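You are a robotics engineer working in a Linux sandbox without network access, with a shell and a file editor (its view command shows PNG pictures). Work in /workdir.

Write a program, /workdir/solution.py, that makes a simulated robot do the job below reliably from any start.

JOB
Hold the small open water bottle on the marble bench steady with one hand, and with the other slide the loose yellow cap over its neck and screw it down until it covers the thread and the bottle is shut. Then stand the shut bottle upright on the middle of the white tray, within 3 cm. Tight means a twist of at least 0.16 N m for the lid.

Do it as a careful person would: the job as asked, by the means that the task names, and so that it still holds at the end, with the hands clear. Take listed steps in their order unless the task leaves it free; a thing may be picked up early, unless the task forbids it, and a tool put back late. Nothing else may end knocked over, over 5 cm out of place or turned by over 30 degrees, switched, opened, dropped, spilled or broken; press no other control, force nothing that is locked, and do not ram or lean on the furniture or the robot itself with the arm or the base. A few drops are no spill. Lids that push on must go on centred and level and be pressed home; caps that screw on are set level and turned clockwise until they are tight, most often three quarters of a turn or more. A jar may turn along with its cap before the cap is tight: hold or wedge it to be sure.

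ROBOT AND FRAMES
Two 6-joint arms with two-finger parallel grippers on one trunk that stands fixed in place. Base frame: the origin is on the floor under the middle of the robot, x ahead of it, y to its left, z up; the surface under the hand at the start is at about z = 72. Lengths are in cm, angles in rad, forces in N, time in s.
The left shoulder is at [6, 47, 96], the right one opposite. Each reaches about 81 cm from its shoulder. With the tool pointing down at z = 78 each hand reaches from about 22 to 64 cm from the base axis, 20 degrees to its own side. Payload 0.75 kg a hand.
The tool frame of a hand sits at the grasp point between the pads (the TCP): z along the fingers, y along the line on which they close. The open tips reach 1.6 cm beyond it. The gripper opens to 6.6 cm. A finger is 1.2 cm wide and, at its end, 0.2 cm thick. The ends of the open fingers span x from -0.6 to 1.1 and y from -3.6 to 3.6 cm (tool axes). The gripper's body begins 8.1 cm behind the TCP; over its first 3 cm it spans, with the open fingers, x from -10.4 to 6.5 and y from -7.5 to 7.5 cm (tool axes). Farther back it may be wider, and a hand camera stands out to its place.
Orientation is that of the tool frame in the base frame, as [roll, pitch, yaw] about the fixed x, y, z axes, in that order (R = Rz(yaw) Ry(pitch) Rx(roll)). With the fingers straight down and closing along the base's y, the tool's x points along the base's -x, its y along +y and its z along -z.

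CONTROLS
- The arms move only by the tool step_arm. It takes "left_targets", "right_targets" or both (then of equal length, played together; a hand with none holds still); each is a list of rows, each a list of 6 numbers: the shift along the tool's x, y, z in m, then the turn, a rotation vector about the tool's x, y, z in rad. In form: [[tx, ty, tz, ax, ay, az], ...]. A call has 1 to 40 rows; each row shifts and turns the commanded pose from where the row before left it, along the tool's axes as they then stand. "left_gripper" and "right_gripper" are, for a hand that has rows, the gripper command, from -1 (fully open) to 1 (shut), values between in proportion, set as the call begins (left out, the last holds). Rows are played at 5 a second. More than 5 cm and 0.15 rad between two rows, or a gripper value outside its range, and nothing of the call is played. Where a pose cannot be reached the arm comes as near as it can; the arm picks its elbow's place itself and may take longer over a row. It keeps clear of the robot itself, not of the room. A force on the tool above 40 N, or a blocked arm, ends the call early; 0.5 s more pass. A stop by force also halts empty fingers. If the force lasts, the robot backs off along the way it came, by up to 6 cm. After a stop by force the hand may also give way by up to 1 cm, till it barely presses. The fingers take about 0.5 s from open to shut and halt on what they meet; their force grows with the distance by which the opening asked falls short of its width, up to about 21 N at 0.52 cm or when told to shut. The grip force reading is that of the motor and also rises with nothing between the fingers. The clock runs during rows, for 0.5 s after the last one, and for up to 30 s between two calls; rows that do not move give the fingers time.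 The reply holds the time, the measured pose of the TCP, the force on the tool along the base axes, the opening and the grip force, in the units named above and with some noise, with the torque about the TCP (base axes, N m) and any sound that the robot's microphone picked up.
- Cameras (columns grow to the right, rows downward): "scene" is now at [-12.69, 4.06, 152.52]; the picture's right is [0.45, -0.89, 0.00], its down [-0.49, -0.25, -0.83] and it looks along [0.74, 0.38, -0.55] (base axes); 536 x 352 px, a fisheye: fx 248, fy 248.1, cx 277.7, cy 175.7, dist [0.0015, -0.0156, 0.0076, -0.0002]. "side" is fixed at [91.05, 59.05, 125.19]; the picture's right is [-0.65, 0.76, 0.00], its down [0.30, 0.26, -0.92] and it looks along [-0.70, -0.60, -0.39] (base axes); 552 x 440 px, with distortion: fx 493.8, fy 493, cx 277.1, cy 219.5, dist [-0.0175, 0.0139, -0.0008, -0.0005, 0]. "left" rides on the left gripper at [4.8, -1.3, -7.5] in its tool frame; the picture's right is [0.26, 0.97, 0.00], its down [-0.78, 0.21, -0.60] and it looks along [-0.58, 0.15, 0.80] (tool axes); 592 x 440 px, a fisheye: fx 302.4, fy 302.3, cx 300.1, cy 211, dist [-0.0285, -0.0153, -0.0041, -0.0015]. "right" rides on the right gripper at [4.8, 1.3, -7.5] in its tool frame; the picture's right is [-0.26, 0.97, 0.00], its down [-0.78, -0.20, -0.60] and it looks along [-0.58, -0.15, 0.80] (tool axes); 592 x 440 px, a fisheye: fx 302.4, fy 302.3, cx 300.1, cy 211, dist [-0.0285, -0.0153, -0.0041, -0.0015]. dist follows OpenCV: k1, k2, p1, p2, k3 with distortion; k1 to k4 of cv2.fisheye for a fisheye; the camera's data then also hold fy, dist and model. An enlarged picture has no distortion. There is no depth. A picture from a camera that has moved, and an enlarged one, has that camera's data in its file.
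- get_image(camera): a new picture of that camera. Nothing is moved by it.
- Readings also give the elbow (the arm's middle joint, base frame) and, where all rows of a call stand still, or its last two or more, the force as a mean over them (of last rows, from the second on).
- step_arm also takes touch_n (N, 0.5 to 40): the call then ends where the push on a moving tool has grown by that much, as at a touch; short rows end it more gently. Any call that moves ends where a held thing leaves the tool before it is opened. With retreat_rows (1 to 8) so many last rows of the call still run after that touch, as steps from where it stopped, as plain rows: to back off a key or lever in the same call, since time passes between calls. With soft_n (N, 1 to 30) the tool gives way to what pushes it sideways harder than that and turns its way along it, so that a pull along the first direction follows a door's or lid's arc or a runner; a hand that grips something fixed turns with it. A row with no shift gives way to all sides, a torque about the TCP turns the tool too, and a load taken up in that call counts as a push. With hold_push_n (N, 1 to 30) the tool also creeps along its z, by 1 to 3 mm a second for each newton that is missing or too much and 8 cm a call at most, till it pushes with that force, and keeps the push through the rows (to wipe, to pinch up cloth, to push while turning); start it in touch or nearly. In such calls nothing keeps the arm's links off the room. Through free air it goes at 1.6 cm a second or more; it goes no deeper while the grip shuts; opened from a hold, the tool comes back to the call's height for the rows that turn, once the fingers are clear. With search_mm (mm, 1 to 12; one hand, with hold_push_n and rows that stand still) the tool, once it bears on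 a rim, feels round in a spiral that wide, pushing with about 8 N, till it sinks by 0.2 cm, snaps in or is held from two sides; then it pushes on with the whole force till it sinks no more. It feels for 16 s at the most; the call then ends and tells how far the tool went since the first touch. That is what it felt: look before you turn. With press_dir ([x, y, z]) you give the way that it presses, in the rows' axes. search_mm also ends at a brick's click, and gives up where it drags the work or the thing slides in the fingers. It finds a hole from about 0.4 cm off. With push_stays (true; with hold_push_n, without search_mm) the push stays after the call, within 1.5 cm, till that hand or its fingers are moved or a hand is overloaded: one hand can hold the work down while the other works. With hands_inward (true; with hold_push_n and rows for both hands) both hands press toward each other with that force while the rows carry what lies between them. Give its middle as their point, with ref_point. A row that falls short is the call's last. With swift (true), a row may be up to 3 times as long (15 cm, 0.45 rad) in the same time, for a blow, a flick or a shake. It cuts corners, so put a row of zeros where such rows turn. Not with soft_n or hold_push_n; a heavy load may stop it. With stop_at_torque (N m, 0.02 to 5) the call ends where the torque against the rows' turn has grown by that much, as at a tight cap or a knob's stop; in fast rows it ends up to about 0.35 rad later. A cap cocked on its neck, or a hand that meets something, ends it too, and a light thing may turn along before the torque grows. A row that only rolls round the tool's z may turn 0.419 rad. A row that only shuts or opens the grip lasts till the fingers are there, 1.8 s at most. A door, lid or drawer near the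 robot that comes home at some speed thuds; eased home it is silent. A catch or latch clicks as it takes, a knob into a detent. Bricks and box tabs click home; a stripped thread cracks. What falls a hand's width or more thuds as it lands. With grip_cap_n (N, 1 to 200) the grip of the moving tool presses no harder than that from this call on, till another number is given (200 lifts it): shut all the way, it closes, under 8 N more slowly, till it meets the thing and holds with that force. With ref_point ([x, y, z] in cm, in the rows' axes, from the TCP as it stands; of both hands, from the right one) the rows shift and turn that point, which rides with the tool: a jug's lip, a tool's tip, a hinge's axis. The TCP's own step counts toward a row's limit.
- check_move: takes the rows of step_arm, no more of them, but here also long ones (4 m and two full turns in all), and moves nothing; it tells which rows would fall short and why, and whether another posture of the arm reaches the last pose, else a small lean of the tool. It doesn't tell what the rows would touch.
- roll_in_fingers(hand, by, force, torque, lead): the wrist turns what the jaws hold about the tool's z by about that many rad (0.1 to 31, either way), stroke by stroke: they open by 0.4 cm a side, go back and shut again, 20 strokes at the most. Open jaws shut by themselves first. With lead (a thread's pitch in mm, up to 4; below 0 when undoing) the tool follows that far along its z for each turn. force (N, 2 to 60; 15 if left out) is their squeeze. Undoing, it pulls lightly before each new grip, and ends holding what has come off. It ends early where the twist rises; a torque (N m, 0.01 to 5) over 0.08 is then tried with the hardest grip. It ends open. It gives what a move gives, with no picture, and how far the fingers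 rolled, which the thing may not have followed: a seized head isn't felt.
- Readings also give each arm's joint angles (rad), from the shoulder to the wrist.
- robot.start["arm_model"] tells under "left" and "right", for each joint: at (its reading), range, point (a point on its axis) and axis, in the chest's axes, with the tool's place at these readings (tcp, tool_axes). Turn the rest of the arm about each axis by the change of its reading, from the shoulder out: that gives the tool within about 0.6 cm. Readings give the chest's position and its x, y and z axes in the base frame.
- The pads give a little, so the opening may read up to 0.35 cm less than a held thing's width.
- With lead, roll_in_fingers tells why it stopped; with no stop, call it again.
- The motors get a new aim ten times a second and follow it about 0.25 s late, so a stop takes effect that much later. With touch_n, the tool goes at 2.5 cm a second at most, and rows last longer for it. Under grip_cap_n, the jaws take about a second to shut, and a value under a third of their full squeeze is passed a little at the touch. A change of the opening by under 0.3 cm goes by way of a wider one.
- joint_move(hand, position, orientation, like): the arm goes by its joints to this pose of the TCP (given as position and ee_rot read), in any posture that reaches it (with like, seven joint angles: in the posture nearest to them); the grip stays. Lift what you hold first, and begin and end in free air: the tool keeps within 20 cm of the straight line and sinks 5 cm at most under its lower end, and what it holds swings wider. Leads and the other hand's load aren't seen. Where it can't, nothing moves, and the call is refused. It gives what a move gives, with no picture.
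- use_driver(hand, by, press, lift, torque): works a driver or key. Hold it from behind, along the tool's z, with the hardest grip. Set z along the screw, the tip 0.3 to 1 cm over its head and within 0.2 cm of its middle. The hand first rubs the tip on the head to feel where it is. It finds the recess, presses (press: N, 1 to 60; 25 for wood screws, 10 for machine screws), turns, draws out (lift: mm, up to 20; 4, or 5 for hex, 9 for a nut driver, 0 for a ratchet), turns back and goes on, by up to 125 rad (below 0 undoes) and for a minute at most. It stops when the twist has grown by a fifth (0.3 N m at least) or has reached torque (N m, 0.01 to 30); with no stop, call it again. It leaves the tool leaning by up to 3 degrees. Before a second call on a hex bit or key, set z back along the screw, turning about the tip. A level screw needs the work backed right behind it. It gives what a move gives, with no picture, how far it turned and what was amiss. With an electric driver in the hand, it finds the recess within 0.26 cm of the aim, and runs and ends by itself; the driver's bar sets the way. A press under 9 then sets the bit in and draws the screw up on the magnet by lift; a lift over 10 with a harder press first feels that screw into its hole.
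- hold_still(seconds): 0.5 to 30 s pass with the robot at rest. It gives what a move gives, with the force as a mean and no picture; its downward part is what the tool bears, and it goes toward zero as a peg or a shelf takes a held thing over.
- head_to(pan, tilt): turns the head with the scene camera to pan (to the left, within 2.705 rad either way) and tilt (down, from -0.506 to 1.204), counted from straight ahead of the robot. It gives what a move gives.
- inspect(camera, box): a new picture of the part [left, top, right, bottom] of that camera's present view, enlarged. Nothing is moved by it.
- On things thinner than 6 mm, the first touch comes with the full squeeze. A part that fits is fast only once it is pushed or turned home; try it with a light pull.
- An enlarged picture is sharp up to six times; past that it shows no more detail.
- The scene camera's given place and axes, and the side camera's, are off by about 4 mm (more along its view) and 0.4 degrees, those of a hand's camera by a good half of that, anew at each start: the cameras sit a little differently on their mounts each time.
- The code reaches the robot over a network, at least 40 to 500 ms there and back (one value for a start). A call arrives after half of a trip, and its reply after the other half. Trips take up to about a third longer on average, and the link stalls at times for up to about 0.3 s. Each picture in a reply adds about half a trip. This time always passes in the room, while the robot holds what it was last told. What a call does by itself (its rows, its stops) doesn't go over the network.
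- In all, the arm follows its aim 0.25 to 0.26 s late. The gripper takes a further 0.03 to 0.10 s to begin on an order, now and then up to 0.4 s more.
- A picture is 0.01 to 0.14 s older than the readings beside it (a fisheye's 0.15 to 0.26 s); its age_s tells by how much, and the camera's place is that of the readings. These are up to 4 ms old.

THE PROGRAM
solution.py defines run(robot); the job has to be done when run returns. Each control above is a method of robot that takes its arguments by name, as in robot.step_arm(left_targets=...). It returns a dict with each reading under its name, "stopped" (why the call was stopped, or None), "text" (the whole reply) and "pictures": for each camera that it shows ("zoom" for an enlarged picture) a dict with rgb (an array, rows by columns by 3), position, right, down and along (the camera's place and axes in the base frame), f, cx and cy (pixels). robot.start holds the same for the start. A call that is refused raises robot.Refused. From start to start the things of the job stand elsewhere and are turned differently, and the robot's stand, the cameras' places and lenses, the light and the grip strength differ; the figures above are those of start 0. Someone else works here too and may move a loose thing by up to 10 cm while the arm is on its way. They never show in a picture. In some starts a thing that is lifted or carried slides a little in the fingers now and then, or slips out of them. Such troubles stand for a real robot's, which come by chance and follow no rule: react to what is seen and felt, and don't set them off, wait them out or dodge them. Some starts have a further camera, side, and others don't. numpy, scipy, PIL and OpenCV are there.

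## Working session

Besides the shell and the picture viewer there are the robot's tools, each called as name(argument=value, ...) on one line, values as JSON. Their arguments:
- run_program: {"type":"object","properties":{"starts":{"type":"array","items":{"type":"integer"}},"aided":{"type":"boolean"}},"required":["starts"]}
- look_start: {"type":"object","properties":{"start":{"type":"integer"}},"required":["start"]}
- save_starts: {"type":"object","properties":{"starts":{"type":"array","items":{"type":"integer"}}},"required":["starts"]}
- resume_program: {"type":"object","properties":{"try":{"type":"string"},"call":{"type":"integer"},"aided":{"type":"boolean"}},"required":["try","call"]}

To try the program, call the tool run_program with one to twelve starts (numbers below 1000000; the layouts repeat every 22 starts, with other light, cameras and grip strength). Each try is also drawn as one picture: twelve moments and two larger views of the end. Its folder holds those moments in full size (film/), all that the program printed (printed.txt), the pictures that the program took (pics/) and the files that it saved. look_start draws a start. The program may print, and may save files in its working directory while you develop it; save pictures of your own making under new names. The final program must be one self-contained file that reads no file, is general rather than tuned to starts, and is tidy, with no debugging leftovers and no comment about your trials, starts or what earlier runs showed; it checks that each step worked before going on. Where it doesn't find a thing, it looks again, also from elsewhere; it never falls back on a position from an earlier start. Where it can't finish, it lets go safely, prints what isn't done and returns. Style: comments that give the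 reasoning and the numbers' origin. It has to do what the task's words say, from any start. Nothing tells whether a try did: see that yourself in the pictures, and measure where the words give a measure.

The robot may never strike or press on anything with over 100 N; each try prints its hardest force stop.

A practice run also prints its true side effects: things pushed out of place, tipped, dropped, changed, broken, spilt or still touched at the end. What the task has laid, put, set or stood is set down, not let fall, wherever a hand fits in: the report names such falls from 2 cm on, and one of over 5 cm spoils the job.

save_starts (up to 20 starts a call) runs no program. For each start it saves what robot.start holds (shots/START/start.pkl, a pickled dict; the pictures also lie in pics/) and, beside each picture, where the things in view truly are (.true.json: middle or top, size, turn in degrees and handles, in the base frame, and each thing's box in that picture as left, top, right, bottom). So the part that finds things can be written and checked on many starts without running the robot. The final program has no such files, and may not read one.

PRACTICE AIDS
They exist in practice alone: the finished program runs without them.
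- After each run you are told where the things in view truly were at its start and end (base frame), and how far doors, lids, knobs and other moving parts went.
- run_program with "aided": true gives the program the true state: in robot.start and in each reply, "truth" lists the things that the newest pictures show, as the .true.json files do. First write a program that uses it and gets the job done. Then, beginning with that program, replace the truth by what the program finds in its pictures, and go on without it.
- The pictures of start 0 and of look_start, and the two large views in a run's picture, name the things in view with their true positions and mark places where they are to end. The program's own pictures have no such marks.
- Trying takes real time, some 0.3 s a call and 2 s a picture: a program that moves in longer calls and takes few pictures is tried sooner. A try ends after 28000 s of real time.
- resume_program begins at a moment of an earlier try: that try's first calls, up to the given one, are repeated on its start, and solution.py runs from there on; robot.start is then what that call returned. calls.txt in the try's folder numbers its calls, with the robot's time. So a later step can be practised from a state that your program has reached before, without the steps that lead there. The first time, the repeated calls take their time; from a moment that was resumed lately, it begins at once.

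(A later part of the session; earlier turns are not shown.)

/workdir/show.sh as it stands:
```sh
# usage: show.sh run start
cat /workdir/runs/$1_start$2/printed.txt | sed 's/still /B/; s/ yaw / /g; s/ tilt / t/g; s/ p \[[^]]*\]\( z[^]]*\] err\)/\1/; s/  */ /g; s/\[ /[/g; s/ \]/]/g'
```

```bash
cd /workdir; for s in 7 1; do sh show.sh 017 $s; done
```

```text
survey ring [42.3 -9.33 91.85] cap [39.95 -24.73 72.65] tray (array([46. , 16.5, 73.9]), np.float64(0.9424777960769379)) B[41.1, -9.4, 82.6] -122.0 t0; lid [39.0, -25.0, 72.6] -90.0 t0;
 look left True (151, 190) shift [1.18 0.52 0.16] twist [-2.65 2.4 2.04]
 check [42.21 -9.32 91.85]
 check [42.21 -9.32 91.85]
 check [42.27 -9.33 91.85]
[28.4] body left z [0.54 -0.84 0.] err [0.06 0.05 -0.02] F [-7. 12.1 9.3] T [0.35 0.19 -0.1] w 6.61 0.1 B[41.1, -9.4, 82.6] -122.0 t0; lid [39.0, -25.0, 72.6] -90.0 t0;
[30.4] held left z [0.54 -0.84 0.] err [-0.04 -0.07 0.02] F [-7. 10.1 8.4] T [0.33 0.27 0.09] w 5.74 27.4 B[41.1, -9.4, 82.7] -122.0 t0; lid [39.0, -25.0, 72.6] -90.0 t0;
 look right True (292, 302) shift [0.71 0.51 0.17] twist [1.03 0.54 -1.38]
 cap [40. -24.73 72.65]
 look right True (229, 239) shift [0.76 0.46 0.1] twist [0.76 0.43 -1.64]
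 cap [40.01 -24.75 72.65]
 look right True (186, 198) shift [0.77 0.39 0.1] twist [0.66 0.42 -1.68]
 cap [40.01 -24.78 72.65]
EARLY right stopped in row 2 (right hand): the force on the tool passed its limit at 47 N (the readings are from after the stop); the commanded pose is now the measured one []
[48.6] cap right z [-0.01 -0.01 -1.] err [-0.26 -0.15 -0.01] F [2.2 0.7 0.4] T [0.03 0.11 -0.06] w 3.02 27.1 B[41.2, -9.4, 82.7] -122.0 t0; lid [39.0, -25.4, 72.7] -90.0 t0;
 look right True (335, 350) shift [0.75 0.36 0.08] twist [0.88 0.98 -0.88]
 sight cap [42.27 -9.43 95.76] [0.62 0.11] 0.92 ring [42.42 -9.25 91.83] 1.0 off [-0.16 -0.18 3.93] in tool [-0.28 -0.17 1.19]
[57.9] align right p [41.95 -8.93 95.84] z [-0.01 -0.01 -1.] F [-5.9 -5.8 2.] T [-0.2 0.32 0.03] w 2.99 26.8 B[41.2, -9.4, 82.7] -122.0 t0; lid [41.1, -9.3, 94.8] -81.0 t0;
 sight cap [42.22 -9.12 94.66] [0.53 0.75] 0.85 ring [42.44 -9.27 91.82] 0.98 off [-0.21 0.15 2.84] in tool [-0.28 -0.17 1.18]
[59.9] align right p [42.1 -8.88 95.27] z [0. -0. -1.] F [15. 17. 1.9] T [-0.29 0.11 0.01] w 2.99 26.8 B[41.2, -9.4, 82.7] -122.0 t0; lid [41.2, -9.3, 94.2] -81.0 t1;
 sight cap [42.39 -9.07 94.09] [0.05 0.28] 0.85 ring [42.43 -9.25 91.84] 0.98 off [-0.04 0.18 2.26] in tool [-0.29 -0.18 1.18]
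[61.9] align right p [42.14 -9.1 95.41] z [-0. -0. -1.] F [16.6 19.5 2.3] T [-0.24 0.06 -0.03] w 2.99 26.1 B[41.2, -9.4, 82.7] -122.0 t0; lid [41.3, -9.5, 94.4] -81.0 t1;
 sight cap [42.4 -9.29 94.23] [0.01 0.32] 0.89 ring [42.4 -9.26 91.83] 0.95 off [-0. -0.03 2.4] in tool [-0.26 -0.18 1.18]
CHECKPOINT aligned 47
[64.8] seat right z [-0. 0. -1.] err [0.03 -0.02 0.01] F [2.7 3.8 6.] T [-0.27 0.27 0.] w 2.99 27.0 B[41.2, -9.4, 82.7] -122.0 t1; lid [41.3, -9.5, 93.4] -81.0 t1;
CHECKPOINT seated 48
[68.7] turned 2.08 L -0.09 right p [42.15 -9.08 94.2] z [-0.01 0.01 -1.] F [6.3 6.9 8.8] T [-0.13 0.61 0.09] w 2.99 26.9 B[41.2, -9.4, 82.7] -122.0 t0; lid [41.3, -9.5, 93.2] 160.0 t0;
[76.6] regrip right p [42.24 -9.21 93.97] z [-0.01 0. -1.] F [5.1 4.5 9.2] T [-0.4 0.56 -0.03] w 2.99 27.2 B[41.3, -9.4, 82.7] -122.0 t1; lid [41.3, -9.3, 93.2] 160.0 t1;
[80.4] turned 4.01 L -0.01 right p [42.06 -8.88 93.89] z [-0.01 0. -1.] F [1.4 2.1 5.3] T [-0.02 -0.2 0.04] w 2.99 26.9 B[41.4, -9.3, 82.7] -122.0 t1; lid [41.5, -9.3, 93.1] 50.0 t1;
[82.3] turned 4.16 L 0.02 right p [42.01 -8.88 93.88] z [-0.01 0. -1.] F [-5.6 -3.4 2.1] T [0.03 0.08 0.04] w 2.99 26.7 B[41.4, -9.3, 82.7] -122.0 t1; lid [41.5, -9.3, 93.1] 41.0 t1;
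[84.3] turned 4.30 L -0.07 right p [42.01 -8.85 93.87] z [-0. 0. -1.] F [-8. -5.6 0.9] T [0.22 -0.38 0.12] w 2.99 27.0 B[41.4, -9.3, 82.7] -122.0 t0; lid [41.4, -9.3, 93.0] 33.0 t1;
[86.2] turned 4.44 L -0.15 right p [42.02 -8.81 93.83] z [-0.01 0.01 -1.] F [-5.4 -0.8 2.] T [0.28 -0.42 0.21] w 2.99 26.6 B[41.3, -9.4, 82.7] -122.0 t0; lid [41.4, -9.3, 93.0] 25.0 t1;
[88.1] turned 4.58 L -0.22 right p [42.02 -8.8 93.82] z [-0.01 0.01 -1.] F [-3.8 -2.6 1.5] T [0.22 -0.31 0.32] w 2.99 27.1 B[41.3, -9.4, 82.7] -122.0 t0; lid [41.4, -9.4, 93.0] 17.0 t0;
[90.1] turned 4.74 L -0.25 right p [42.01 -8.79 93.81] z [-0.01 0.01 -1.] F [-4.4 -3. 0.1] T [0.34 -0.35 0.32] w 2.99 26.8 B[41.3, -9.4, 82.7] -122.0 t0; lid [41.4, -9.4, 93.0] 9.0 t0;
[92.8] turned 4.87 L -0.53 right p [41.99 -8.85 93.8] z [-0.01 0. -1.] F [0.8 1.7 2.6] T [0. 0.18 0.63] w 2.99 26.8 B[41.3, -9.4, 82.7] -122.0 t0; lid [41.3, -9.4, 93.0] 8.0 t0;
[94.8] turned 5.03 L -0.36 right p [41.84 -8.66 93.81] z [-0.01 0.01 -1.] F [-6.1 -3.4 -0.9] T [0.25 -0.41 0.47] w 2.96 25.2 B[41.2, -9.4, 82.7] -122.0 t0; lid [41.2, -9.5, 93.0] 8.0 t0;
[96.8] turned 5.19 L -0.28 right p [41.76 -8.45 93.8] z [-0.01 0.01 -1.] F [1.9 6. 4.5] T [-0.2 0.24 0.28] w 2.9 24.8 B[41.2, -9.4, 82.7] -122.0 t1; lid [41.2, -9.5, 93.0] 8.0 t1;
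[99.7] turned 5.34 L -0.16 right p [41.73 -8.33 93.84] z [-0.01 0.01 -1.] F [-8. -3. 0.2] T [0.37 -0.47 0.31] w 2.78 26.4 B[41.1, -9.5, 82.7] -122.0 t1; lid [41.1, -9.6, 93.0] 8.0 t1;
[102.0] turned 5.48 L -0.35 right p [41.67 -8.31 93.87] z [-0.01 0.01 -1.] F [-1.8 4.6 3.1] T [-0.07 0.22 0.45] w 2.67 23.7 B[41.0, -9.6, 82.7] -123.0 t1; lid [40.9, -9.8, 93.0] 8.0 t1;
[104.5] turned 5.64 L -0.14 right p [41.69 -8.2 93.89] z [-0.01 0.02 -1.] F [4. 11.1 5.] T [-0.07 0.15 0.28] w 2.46 23.6 B[40.9, -9.6, 82.7] -123.0 t2; lid [40.8, -9.9, 93.1] 7.0 t2;
[107.0] turned 5.80 L -0.06 right p [41.73 -8.23 93.92] z [-0.01 0.02 -1.] F [-3.5 1.2 0.4] T [0.27 -0.1 0.15] w 2.2 22.1 B[40.7, -9.7, 82.7] -123.0 t2; lid [40.5, -10.1, 93.1] 7.0 t2;
CHECKPOINT screwed 83
[120.0] lift left z [0.54 -0.84 -0.02] err [-0.27 0.47 -1.47] F [9.1 -15.6 -19.3] T [-0.4 -0.16 0.06] w 5.74 26.4 B[40.9, -9.0, 84.7] -122.0 t2; lid [41.0, -9.2, 95.0] 8.0 t2;
[121.5] lift left z [0.54 -0.84 -0.01] err [-0.1 0.2 -0.61] F [-1.4 -0.7 -13.6] T [0.16 0.05 0.05] w 5.74 26.4 B[41.0, -9.2, 85.5] -122.0 t1; lid [41.1, -9.4, 95.9] 8.0 t1;
[122.9] lift left z [0.54 -0.84 0.01] err [0.04 -0.03 0.03] F [0.1 1.1 -13.8] T [0.24 0.08 -0.04] w 5.74 26.9 B[41.2, -9.5, 86.2] -122.0 t0; lid [41.2, -9.5, 96.5] 8.0 t0;
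[128.2] carried left z [0.79 -0.61 0.02] err [0.23 -0.25 0.88] F [7.4 -9. -18.9] T [0.27 0.35 0.07] w 5.74 27.0 B[45.0, 16.4, 86.8] -102.0 t2; lid [44.7, 16.5, 97.2] 28.0 t2;
tray now (array([45.5, 16. , 73.9]), np.float64(0.9424777960769379))
[131.8] lower left z [0.8 -0.6 0.03] err [0.3 -0.18 0.87] F [-5.6 6. 6.2] T [0.27 0.33 -0.09] w 5.74 26.0 B[45.1, 16.4, 84.1] -102.0 t2; lid [44.7, 16.6, 94.4] 28.0 t2;
[133.4] lower left z [0.79 -0.61 0.01] err [-0.02 -0.16 0.27] F [2.1 -0.6 1.] T [-0.2 -0.28 -0.09] w 5.74 26.6 B[44.7, 16.5, 83.5] -102.0 t1; lid [44.5, 16.6, 93.9] 28.0 t1;
[134.8] lower left z [0.8 -0.61 0.] err [-0.08 -0.04 -0.14] F [-0.2 -1.8 2.6] T [0.06 0.06 0.16] w 5.74 27.1 B[44.6, 16.6, 83.1] -102.0 t1; lid [44.5, 16.6, 93.4] 28.0 t1;
[136.8] released left z [0.8 -0.6 0.] err [-0.08 -0.02 -0.16] F [0. -1.6 3.4] T [0.07 0.09 0.08] w 6.61 0.1 B[44.7, 16.5, 83.0] -102.0 t0; lid [44.7, 16.5, 93.4] 28.0 t0;
end ring [46.13 16.66 92.55] tray (array([46. , 16.5, 73.9]), np.float64(0.9424777960769379))
survey ring [52.03 -7.09 91.85] cap [38.52 -19.48 72.65] tray (array([46.5, 25.5, 73.9]), np.float64(1.5707963267948966)) B[52.4, -7.5, 82.6] -152.0 t0; lid [39.0, -20.0, 72.6] -90.0 t0;
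spot [32. -5. 91.85] -3.0
 look right True (196, 211) shift [-0.25 0.16 -0.2] twist [-0.57 0.82 1.33]
 check [51.99 -7.08 91.85]
 look right True (157, 165) shift [-0.24 0.08 -0.19] twist [-0.62 0.79 1.24]
 ring by hand [51.78 -6.95 91.82] 0.85
 look right True (133, 143) shift [-0.16 0.06 -0.2] twist [-0.64 0.83 1.18]
 ring by hand [51.89 -6.89 91.79] 0.85
[25.8] neck right z [0.41 0.35 -0.84] err [-0.03 -0.1 0.04] F [4.6 4. -1.4] T [0.12 -0.3 -0.01] w 2.53 19.2 B[52.3, -7.4, 82.7] -152.0 t0; lid [39.0, -20.0, 72.6] -90.0 t0;
[27.5] lift right z [0.39 0.34 -0.86] err [-0.2 -0.19 -1.29] F [3.5 2.8 -14.6] T [0.21 -0.26 -0.01] w 2.53 19.7 B[51.9, -7.6, 83.4] -152.0 t1; lid [39.0, -20.0, 72.6] -90.0 t0;
[29.0] lift right z [0.41 0.35 -0.84] err [0. -0.11 0.07] F [6.2 5.1 -11.4] T [-0.23 0.13 0.] w 2.53 20.0 B[52.4, -7.4, 84.7] -152.0 t1; lid [39.0, -20.0, 72.6] -90.0 t0;
[33.9] carried right z [0.3 0.47 -0.83] err [0.14 0. 0.63] F [9.5 17.1 -5.7] T [-0.38 0.15 0.02] w 2.51 19.8 B[32.9, -5.2, 85.3] -136.0 t2; lid [39.0, -20.0, 72.6] -90.0 t0;
[36.5] lower right z [0.29 0.48 -0.83] err [-0.09 0.16 0.8] F [-1.1 -3.7 0.5] T [0.17 -0.02 0.01] w 2.51 20.1 B[32.7, -5.0, 83.5] -135.0 t2; lid [39.0, -20.0, 72.6] -90.0 t0;
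[38.0] lower right z [0.29 0.46 -0.84] err [-0.01 0.07 0.02] F [-8.1 -13.8 -2.5] T [0.23 -0.11 -0.03] w 2.51 19.8 B[32.6, -5.2, 82.7] -136.0 t1; lid [39.0, -20.0, 72.6] -90.0 t0;
[39.9] released right z [0.29 0.47 -0.84] err [0.08 0.21 0.18] F [-4.8 -5.6 0.2] T [-0.33 0.07 0.08] w 6.58 0.0 B[32.7, -5.1, 82.6] -136.0 t0; lid [39.0, -20.0, 72.6] -90.0 t0;
 look left True (264, 302) shift [-0.18 0.25 -0.37] twist [1.75 -2.61 -1.04]
 check [32.47 -4.76 91.85]
 check [32.47 -4.81 91.85]
 check [32.47 -4.76 91.85]
[64.6] body left z [0.31 -0.95 -0.] err [-0.08 -0.02 -0.02] F [-7.1 8.6 9.7] T [0.44 0.21 0.13] w 6.59 0.1 B[32.7, -5.1, 82.6] -136.0 t0; lid [39.0, -20.0, 72.6] -90.0 t0;
[66.5] held left z [0.31 -0.95 0.] err [-0.04 -0.05 0.01] F [-5.9 9.8 8.3] T [-0.12 0.09 0.04] w 5.87 19.6 B[32.7, -5.1, 82.7] -136.0 t0; lid [39.0, -20.0, 72.6] -90.0 t0;
 look right True (309, 316) shift [-0.17 0.11 0.04] twist [0.1 1.62 1.37]
 cap [38.53 -19.51 72.65]
 look right True (208, 223) shift [-0.18 0.01 0.04] twist [-0.07 1.46 1.17]
 cap [38.54 -19.52 72.65]
 look right True (153, 167) shift [-0.16 0.03 0.] twist [-0.14 1.38 1.13]
 cap [38.57 -19.52 72.65]
[81.3] cap right z [0. 0. -1.] err [0.16 0.09 -0.06] F [-6.5 -5.3 4.8] T [0.02 -0.06 0.03] w 3.06 20.4 B[32.8, -5.2, 82.7] -136.0 t0; lid [39.0, -19.8, 72.7] -90.0 t0;
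 look right True (265, 280) shift [-0.19 -0.12 -0.03] twist [-0.38 1.69 1.78]
 sight cap [32.39 -4.88 96.13] [0.21 0.47] 0.92 ring [32.46 -4.82 91.86] 1.0 off [-0.07 -0.06 4.27] in tool [0.06 0.24 1.16]
[90.0] align right p [32.47 -5.04 96.06] z [0. -0. -1.] F [0.4 1.4 6.9] T [-0.34 0.1 -0.01] w 3.01 20.2 B[32.8, -5.2, 82.7] -135.0 t0; lid [32.8, -5.3, 95.1] -103.0 t0;
 sight cap [32.39 -4.82 94.87] [0.1 0.41] 0.91 ring [32.45 -4.8 91.85] 1.0 off [-0.05 -0.02 3.02] in tool [0.07 0.22 1.19]
CHECKPOINT aligned 60
[93.1] seat right z [0. 0.01 -1.] err [0.23 0.02 0.43] F [5. 10.3 17.5] T [-0.46 0.37 -0.01] w 3.01 20.2 B[32.8, -5.2, 82.7] -135.0 t0; lid [33.0, -5.2, 93.9] -103.0 t1;
[94.6] seat right z [0. 0. -1.] err [0.1 0.03 -0.02] F [3.4 6.7 14.5] T [-0.29 0.19 -0.04] w 3.01 19.5 B[32.8, -5.2, 82.7] -135.0 t0; lid [33.0, -5.2, 93.5] -103.0 t10;
CHECKPOINT seated 62
[98.3] turned 1.84 L -0.1 right p [32.52 -4.98 94.09] z [0.01 -0. -1.] F [3. 4.3 11.7] T [-0.39 0.34 0.09] w 3.01 20.2 B[32.8, -5.2, 82.7] -135.0 t0; lid [32.8, -5.2, 93.2] 152.0 t0;
[105.5] regrip right p [32.52 -5.1 93.37] z [-0. -0.01 -1.] F [-0.6 -0.7 3.9] T [-0.05 0.1 0.01] w 3.01 20.0 B[32.8, -5.2, 82.7] -135.0 t0; lid [32.7, -5.3, 93.3] 151.0 t0;
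[109.7] turned 4.00 L -0.09 right p [32.44 -5.03 93.2] z [-0. -0.01 -1.] F [-2.8 -4.2 2.] T [0.12 0.14 0.05] w 3.01 19.8 B[32.8, -5.2, 82.7] -135.0 t0; lid [32.8, -5.3, 93.1] 27.0 t0;
[111.5] turned 4.16 L -0.03 right p [32.45 -5.02 93.19] z [-0. -0.01 -1.] F [-2.1 -2.7 2.] T [0.01 0.14 0.06] w 3.01 19.8 B[32.8, -5.2, 82.7] -135.0 t0; lid [32.8, -5.3, 93.1] 19.0 t0;
[113.3] turned 4.30 L -0.07 right p [32.44 -5.03 93.18] z [-0. -0.01 -1.] F [-2.4 -2.3 3.] T [0.01 0.16 0.04] w 3.01 19.6 B[32.8, -5.2, 82.7] -135.0 t0; lid [32.8, -5.3, 93.1] 11.0 t0;
[115.1] turned 4.45 L -0.07 right p [32.43 -5.03 93.17] z [-0. -0.01 -1.] F [0.2 0. 2.5] T [0.2 0.07 0.07] w 3.01 20.3 B[32.8, -5.2, 82.7] -135.0 t0; lid [32.7, -5.3, 93.1] 2.0 t0;
[116.9] turned 4.60 L -0.02 right p [32.42 -5.03 93.16] z [-0. -0.01 -1.] F [-2.2 -2.7 4.3] T [-0.02 0.21 0.09] w 3.01 20.0 B[32.8, -5.2, 82.7] -135.0 t0; lid [32.7, -5.3, 93.1] -7.0 t1;
[118.8] turned 4.76 L -0.02 right p [32.42 -5.03 93.16] z [-0. -0.01 -1.] F [-7.2 -10.6 0.3] T [0.25 0.05 0.07] w 3.01 19.6 B[32.8, -5.3, 82.7] -135.0 t0; lid [32.7, -5.3, 93.1] -16.0 t1;
[120.6] turned 4.90 L -0.01 right p [32.42 -5.03 93.15] z [-0. -0.01 -1.] F [0.6 2.7 5.5] T [-0.08 0.28 0.02] w 3.01 19.5 B[32.8, -5.3, 82.7] -135.0 t0; lid [32.7, -5.3, 93.1] -24.0 t1;
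[122.4] turned 5.05 L 0.01 right p [32.41 -5.04 93.16] z [-0. -0.01 -1.] F [-1.8 -2.8 1.5] T [0.12 0.07 0.04] w 3.01 19.6 B[32.8, -5.3, 82.7] -136.0 t0; lid [32.7, -5.3, 93.1] -33.0 t1;
[124.2] turned 5.20 L -0.04 right p [32.41 -5.04 93.15] z [-0. -0.01 -1.] F [-3.8 -6.2 1.] T [0.32 0.01 0.11] w 3.01 19.3 B[32.7, -5.3, 82.7] -136.0 t0; lid [32.7, -5.3, 93.0] -41.0 t1;
[126.0] turned 5.35 L -0.11 right p [32.46 -5.01 93.13] z [-0. -0.01 -1.] F [0.1 -0.8 3.2] T [0.21 0.15 0.15] w 3.01 19.6 B[32.8, -5.2, 82.7] -136.0 t0; lid [32.7, -5.3, 93.0] -50.0 t0;
[127.8] turned 5.49 L -0.17 right p [32.45 -5.01 93.12] z [-0. -0.01 -1.] F [-1. -2. 1.6] T [0.33 0.12 0.29] w 3.01 20.0 B[32.8, -5.3, 82.7] -136.0 t0; lid [32.7, -5.3, 93.0] -58.0 t0;
[129.7] turned 5.63 L -0.22 right p [32.44 -5.02 93.11] z [-0. -0.01 -1.] F [-4.7 -7.6 0.] T [0.38 0.07 0.35] w 3.01 19.8 B[32.8, -5.3, 82.7] -136.0 t0; lid [32.7, -5.3, 93.0] -66.0 t0;
[136.5] regrip right p [32.47 -5.1 92.91] z [-0. -0.01 -1.] F [-5.6 -9.1 0.8] T [0.37 -0.19 -0.09] w 2.9 19.8 B[32.7, -5.3, 82.7] -136.0 t0; lid [32.7, -5.3, 93.0] -66.0 t0;
EARLY right stopped in row 3 (right hand): the torque grew by the amount asked; the commanded pose is now the measured one []
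[138.1] turned 5.71 L 0.07 right p [32.45 -5.11 92.91] z [-0. -0.02 -1.] F [-6.4 -9.3 -5.2] T [0.28 -0.31 0.09] w 2.9 19.9 B[32.7, -5.3, 82.7] -136.0 t0; lid [32.7, -5.3, 93.0] -70.0 t0;
EARLY right stopped in row 3 (right hand): the torque grew by the amount asked; the commanded pose is now the measured one []
[139.7] turned 5.75 L 0.08 right p [32.39 -5.01 92.87] z [0. -0.01 -1.] F [-7.4 -10.1 -5.4] T [0.36 -0.33 -0.21] w 2.9 19.6 B[32.7, -5.3, 82.7] -136.0 t0; lid [32.6, -5.3, 93.0] -70.0 t0;
EARLY right stopped in row 4 (right hand): the torque grew by the amount asked; the commanded pose is now the measured one []
[141.3] turned 5.79 L 0.2 right p [32.33 -4.95 92.87] z [0. -0.01 -1.] F [-5.6 -8.4 -5.2] T [0.36 -0.27 -0.31] w 2.9 20.2 B[32.7, -5.3, 82.7] -136.0 t0; lid [32.7, -5.2, 93.0] -70.0 t0;
EARLY right stopped in row 4 (right hand): the torque grew by the amount asked; the commanded pose is now the measured one []
[143.0] turned 5.84 L 0.21 right p [32.28 -4.92 92.87] z [0. -0.01 -1.] F [-7.9 -10.7 -6.2] T [0.32 -0.31 -0.28] w 2.9 19.7 B[32.7, -5.3, 82.7] -136.0 t0; lid [32.6, -5.2, 93.0] -70.0 t0;
CHECKPOINT screwed 106
[155.5] lift left z [0.3 -0.95 -0.] err [-0.25 0.12 -0.44] F [6.1 -11.4 -18.9] T [-0.38 -0.1 -0.03] w 5.18 16.8 B[32.4, -4.8, 82.7] -139.0 t1; lid [32.2, -4.7, 93.0] -73.0 t1;
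[162.0] carried left z [0.87 -0.49 0.03] err [-0.09 -0.76 1.32] F [8. -9.5 -7.] T [-0.56 0.31 -0.09] w 3.71 18.1 B[47.3, 22.4, 82.6] -93.0 t26; lid [45.5, 26.5, 91.9] -21.0 t25;
tray now None
EARLY left stopped in row 12 (left hand): the force on the tool passed its limit at 40 N (the readings are from after the stop); the commanded pose is now the measured one []
[165.7] lower left z [0.88 -0.47 0.11] err [0.68 -0.3 4.09] F [-1.8 0.8 0.1] T [-0.07 0.56 -0.03] w 3.66 17.4 B[48.0, 22.8, 82.6] -87.0 t25; lid [46.3, 26.9, 92.0] -17.0 t25;
EARLY left stopped in row 12 (left hand): the force on the tool passed its limit at 40 N (the readings are from after the stop); the commanded pose is now the measured one []
[168.7] lower left z [0.88 -0.47 0.11] err [0.64 -0.32 4.08] F [-1.9 1.5 1.6] T [0.08 0.47 0.01] w 3.66 17.0 B[47.9, 22.8, 82.6] -87.0 t25; lid [46.3, 26.9, 92.0] -16.0 t25;
[170.6] released left z [0.88 -0.47 0.12] err [0.64 -0.33 4.09] F [-0.8 0.5 0.1] T [-0.18 -0.21 0.05] w 6.56 0.1 B[47.9, 22.7, 82.6] -88.0 t25; lid [46.3, 26.7, 92.0] -18.0 t25;
end ring [44.83 26.52 92.55] tray (array([47.5, 34.5, 73.9]), np.float64(1.6755160819145565))
```

```bash
cd /workdir; ls dev; cat dev/mk.sh; cat dev/p1_vision.py
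```

```text
base.py
bk.py
cam.py
dbg.py
e1.py
e2.py
e3.py
e4.py
e5.py
e6.py
e7.py
e8.py
e9.py
kin.py
lib.py
mk.sh
mklib.sh
p1_vision.py
p2_marble.py
p3_arm.py
p4_job.py
reg.py
res.py
t1.py
t2.py
t3.py
t4.py
t5.py
cd /workdir/dev; cat p1_vision.py p2_marble.py p3_arm.py "$@" dbg.py > ../solution.py
import cv2
import numpy as np
from scipy.optimize import least_squares
from scipy.spatial.transform import Rotation

# Sizes in cm, measured on the things and in enlarged pictures of them.
BENCH = 72.0                      # height of the marble
CAP_R, CAP_H = 1.58, 1.3
CAP_TOP_R, CAP_SHOULDER = 1.53, 0.55   # its rounded upper rim: radius, height over the middle
RING_R, RING_H = 1.59, 0.45       # the yellow band that stays under the thread
RING_UP = 19.85                   # its middle, over the bottle's foot
LIP_UP = 21.3
BODY_R = 3.2
LABEL_UP = (7.0, 11.5)
TRAY_SIZE, TRAY_RIM = (23.1, 29.7), 1.9
UP = np.array([0.0, 0.0, 1.0])


def turn_of(vector):
    return Rotation.from_rotvec(vector).as_matrix()


def vector_of(turn):
    return Rotation.from_matrix(turn).as_rotvec()


def unit(v):
    return v / np.linalg.norm(v, axis=-1, keepdims=True)


def circle(radius, count, height=0.0):
    a = np.arange(count) * 2 * np.pi / count
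    return np.c_[radius * np.cos(a), radius * np.sin(a), np.full(count, height)]


# ---------------------------------------------------------------- pictures

class View:
    """A picture with its lens and the pose from which it was taken."""

    def __init__(self, picture):
        self.rgb = picture["rgb"].astype(np.float32)
        self.place = np.array(picture["position"], float)
        axes = np.c_[picture["right"], picture["down"], picture["along"]]
        self.axes = Rotation.from_matrix(axes).as_matrix()
        self.focal = np.array([picture["f"], picture.get("fy", picture["f"])])
        self.middle = np.array([picture["cx"], picture["cy"]]) - 0.5   # to pixel middles
        self.fisheye = picture["dist"] if picture.get("model") == "fisheye" else None

    def _bend(self, angle):
        return 1 + sum(k * angle ** (2 * i + 2) for i, k in enumerate(self.fisheye))

    def pixels(self, points):
        c = (points - self.place) @ self.axes
        if self.fisheye is None:
            scale = 1 / np.maximum(c[..., 2], 1e-3)
        else:
            off = np.maximum(np.hypot(c[..., 0], c[..., 1]), 1e-9)
            angle = np.minimum(np.arctan2(off, c[..., 2]), 1.4)
            scale = angle * self._bend(angle) / off
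        return c[..., :2] * scale[..., None] * self.focal + self.middle

    def rays(self, pixels):
        flat = (np.asarray(pixels, float) - self.middle) / self.focal
        if self.fisheye is not None:
            angle = bent = np.maximum(np.linalg.norm(flat, axis=-1), 1e-9)
            for _ in range(10):
                angle = np.minimum(bent / self._bend(angle), 1.4)
            flat = flat * (np.tan(angle) / bent)[..., None]
        return unit(np.concatenate([flat, np.ones_like(flat[..., :1])], -1)) @ self.axes.T

    def at_height(self, pixels, z):
        rays = self.rays(pixels)
        return self.place + rays * ((z - self.place[2]) / rays[..., 2])[..., None]

    def colours(self, points):
        return sample(self.rgb, self.pixels(points))


def sample(image, pixels):
    """Image values at a table of pixel places; black beyond the border."""
    pixels = np.clip(pixels, -9, 9999).astype(np.float32)
    return cv2.remap(image, pixels[..., 0], pixels[..., 1], cv2.INTER_LINEAR)


def blue_share(rgb):
    """Blue over red: about 0.16 for the cap, 0.55 for marble, over 0.85 for white."""
    return (rgb[..., 2] + 2) / (rgb[..., 0] + 2)


def is_yellow(rgb):
    green = rgb[..., 1] / (rgb[..., 0] + 1)
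    return (blue_share(rgb) < 0.33) & (green > 0.62) & (green < 1.0) & (rgb[..., 0] > 60)


def is_pale(rgb):
    return (blue_share(rgb) > 0.76) & (rgb[..., 2] > 60)


def yellow_pixels(view, most=3000):
    found = np.argwhere(is_yellow(view.rgb))[:, ::-1]
    return found[::len(found) // most + 1]


def on_bench(points):
    """Within the part of the bench that the arms can work on."""
    return (points[:, 0] > 17) & (points[:, 0] < 70) & (np.abs(points[:, 1]) < 55)


def find_cap(view):
    """The middle of a cap-sized yellow patch that lies on the bench, or None."""
    spots = view.at_height(yellow_pixels(view), BENCH + CAP_H / 2)
    spots = spots[on_bench(spots)]
    if not len(spots):
        return None
    inside = np.r_[circle(0.5, 6), circle(1.25, 18)]
    around = circle(2.6, 24)
    score = (is_yellow(view.colours(spots[:, None] + inside)).mean(1)
             - is_yellow(view.colours(spots[:, None] + around)).mean(1))
    best = spots[score.argmax()]
    near = (score > score.max() - 0.1) & (np.linalg.norm(spots - best, axis=1) < 1.5)
    return spots[near].mean(0) if score.max() > 0.75 else None


def bottle_guesses(view):
    """Places, best first, where something pale and as slim as the bottle stands."""
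    spots = np.mgrid[20:68, -45:45, 0:1].reshape(3, -1).T + BENCH * UP
    back = unit((view.place - spots) * [1, 1, 0])
    across = np.cross(UP, back)

    def pale(side, front, heights):
        base = spots + side * across + front * back
        return is_pale(view.colours(base[:, None] + heights[:, None] * UP)).mean(1)

    heights = np.arange(3.0, 12.0)
    score = (np.mean([pale(side, 2.5, heights) for side in (-2, 0, 2)], 0)
             - np.mean([pale(side, 0, heights) for side in (-4.5, 4.5)], 0)
             - 0.5 * pale(0, 0, np.array([-6.0, -5.0, 18.0, 19.0])))
    guesses = []
    while score.max() > 0.3 and len(guesses) < 4:
        guesses.append(spots[score.argmax()])
        score[np.linalg.norm(spots - guesses[-1], axis=1) < 6] = 0
    return guesses


def find_ring(view, foot=BENCH):
    """The middle of the yellow band, known by the label under it, or None."""
    spots = view.at_height(yellow_pixels(view), foot + RING_UP)
    spots = spots[on_bench(spots)]
    if not len(spots):
        return None
    # Only the half that faces the camera shows plainly. Each yellow pixel is
    # tried as the nearest point of that half.
    back = unit((view.place - spots) * [1, 1, 0])
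    across = np.cross(UP, back)
    spots = spots - RING_R * back

    def arc(radius, half_angle, drop=0.0):
        a = np.linspace(-half_angle, half_angle, 15)[:, None]
        rim = np.cos(a) * back[:, None] + np.sin(a) * across[:, None]
        return view.colours(spots[:, None] + radius * rim - drop * UP)

    band = is_yellow(arc(RING_R - 0.05, 1.4)).mean(1) - is_yellow(arc(RING_R + 0.4, 1.4, 0.4)).mean(1)
    label = np.mean([is_pale(arc(BODY_R, 0.8, RING_UP - up)).mean(1)
                     for up in np.linspace(*LABEL_UP, 4)], 0)
    score = band * (label > 0.5)
    return spots[score.argmax()] if score.max() > 0.5 else None


def find_tray(view):
    """The tray's middle and heading, or None. Dark parts (the robot) count neither way."""
    cell = 0.5
    xs, ys = np.arange(0, 85, cell), np.arange(-35, 70, cell)
    grid = np.stack(np.broadcast_arrays(xs[:, None], ys, BENCH + TRAY_RIM), -1)
    rgb = view.colours(grid)
    vote = np.where(is_pale(rgb), 1, np.where((rgb[..., 0] > 60) & (blue_share(rgb) < 0.7), -1, 0))
    span = np.arange(-22, 22.1, cell)
    offsets = np.stack(np.broadcast_arrays(span[:, None], span, 0), -1)
    best = (0, None)
    for heading in np.radians(np.arange(0, 180, 3)):
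        out = tray_distance(offsets, (np.zeros(3), heading))
        shape = np.where(out <= 0, 1, np.where(out < 2, -1, 0)).astype(np.float32)
        score = cv2.filter2D(vote.astype(np.float32), -1, shape, borderType=cv2.BORDER_CONSTANT)
        share = score.max() / np.abs(shape).sum()
        if share > best[0]:
            best = (share, (grid[np.unravel_index(score.argmax(), score.shape)], heading))
    return best[1] if best[0] > 0.55 else None


def tray_distance(points, tray):
    """How far points lie outside the tray's outline, seen from above (0 inside)."""
    middle, heading = tray
    local = ((points - middle) @ turn_of(heading * UP))[..., :2]
    return np.linalg.norm(np.maximum(np.abs(local) - np.array(TRAY_SIZE) / 2, 0), axis=-1)


def fit_edges(view, rim, middle, axis, leeway, reaches):
    """Moves a round yellow thing till its outline lies on the yellow edges in the picture.

    rim(middle, axes) gives points of the outline and the way that is outward at each, both
    counted from the middle along the thing's own axes. leeway is how far the middle (cm, three
    numbers) and the axis (rad) may be off; reaches are the search widths (cm) of each round.
    Returns the middle, the axis and the share of the outline that was found.
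    """
    axes = Rotation.align_vectors([axis], [UP])[0].as_matrix()
    change, spread = np.zeros(5), np.r_[leeway, leeway[-1]]
    yellowness = view.rgb[..., 0] * 0.55 - view.rgb[..., 2]      # zero on marble
    yellowness = cv2.GaussianBlur(np.maximum(yellowness, 0), (0, 0), 1.0)

    def pose(change):
        return middle + change[:3], axes @ turn_of([*change[3:], 0])

    def drawn(change, points):
        at, turned = pose(change)
        return view.pixels(at + points @ turned.T)

    for reach in reaches:
        points, outward = rim(*pose(change))
        start = drawn(change, points)
        per_cm = view.focal[0] / np.linalg.norm(pose(change)[0] - view.place)
        normal = unit(drawn(change, points + 0.01 * outward) - start)
        steps = np.arange(-reach * per_cm, reach * per_cm + 0.1, 0.5)
        lines = start[:, None] + steps[:, None] * normal[:, None]
        profile = sample(yellowness, lines)
        fall = (profile[:, :-4] - profile[:, 4:]) * is_yellow(sample(view.rgb, lines[:, 2:-2] - 2.5 * normal[:, None]))
        best = np.clip(fall.argmax(1), 1, fall.shape[1] - 2)
        rows = np.arange(len(best))
        found = fall[rows, best] > 3
        if found.sum() < 10:
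            return middle, axis, 0.0
        edge = steps[best + 2] + 0.5 * np.clip(peak_offset(*(fall[rows, best + k] for k in (-1, 0, 1))), -1, 1)

        def misses(change):
            return (((drawn(change, points) - start) * normal).sum(1) - edge)[found] / per_cm

        # Edges scatter by about 0.02 cm; neighbours share their errors, hence the loose 0.1.
        def costs(change):
            soft = max(0.02, reach / 6)
            miss = misses(change)
            return np.r_[np.sign(miss) * soft * np.sqrt(np.log1p((miss / soft) ** 2)) / 0.1, change / spread]

        change = least_squares(costs, change).x
    debug_fit(view, drawn(change, points), (start + edge[:, None] * normal)[found])  #DBG
    at, turned = pose(change)
    return at, turned[:, 2], (np.abs(misses(change)) < 0.05).sum() / len(points)


def fit_cap(view, middle, axis, leeway, reaches=(0.5, 0.25, 0.12)):
    """The cap seen from above: its lower rim bounds it in front, its upper rim behind."""
    def rim(at, axes):
        outward = circle(1, 72)
        facing = outward @ unit((view.place - at) @ axes * [1, 1, 0])
        points = np.where(facing[:, None] > 0, CAP_R * outward - CAP_H / 2 * UP,
                          CAP_TOP_R * outward + CAP_SHOULDER * UP)
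        keep = np.abs(facing) > 0.2
        return points[keep], outward[keep]
    return fit_edges(view, rim, middle, axis, leeway, reaches)


def fit_ring(view, middle, leeway, reaches=(0.5, 0.25, 0.12)):
    """The band seen from above: the lower edge of the half that faces the camera."""
    def rim(at, axes):
        outward = circle(1, 120)
        outward = outward[outward @ unit((view.place - at) @ axes * [1, 1, 0]) > 0]
        return RING_R * outward - RING_H / 2 * UP, outward
    middle, _, share = fit_edges(view, rim, middle, UP, (*leeway, 1e-4), reaches)
    return middle, share


def peak_offset(before, peak, after):
    """Where a parabola through three samples has its top."""
    return 0.5 * (before - after) / np.minimum(before - 2 * peak + after, -1e-9)
```

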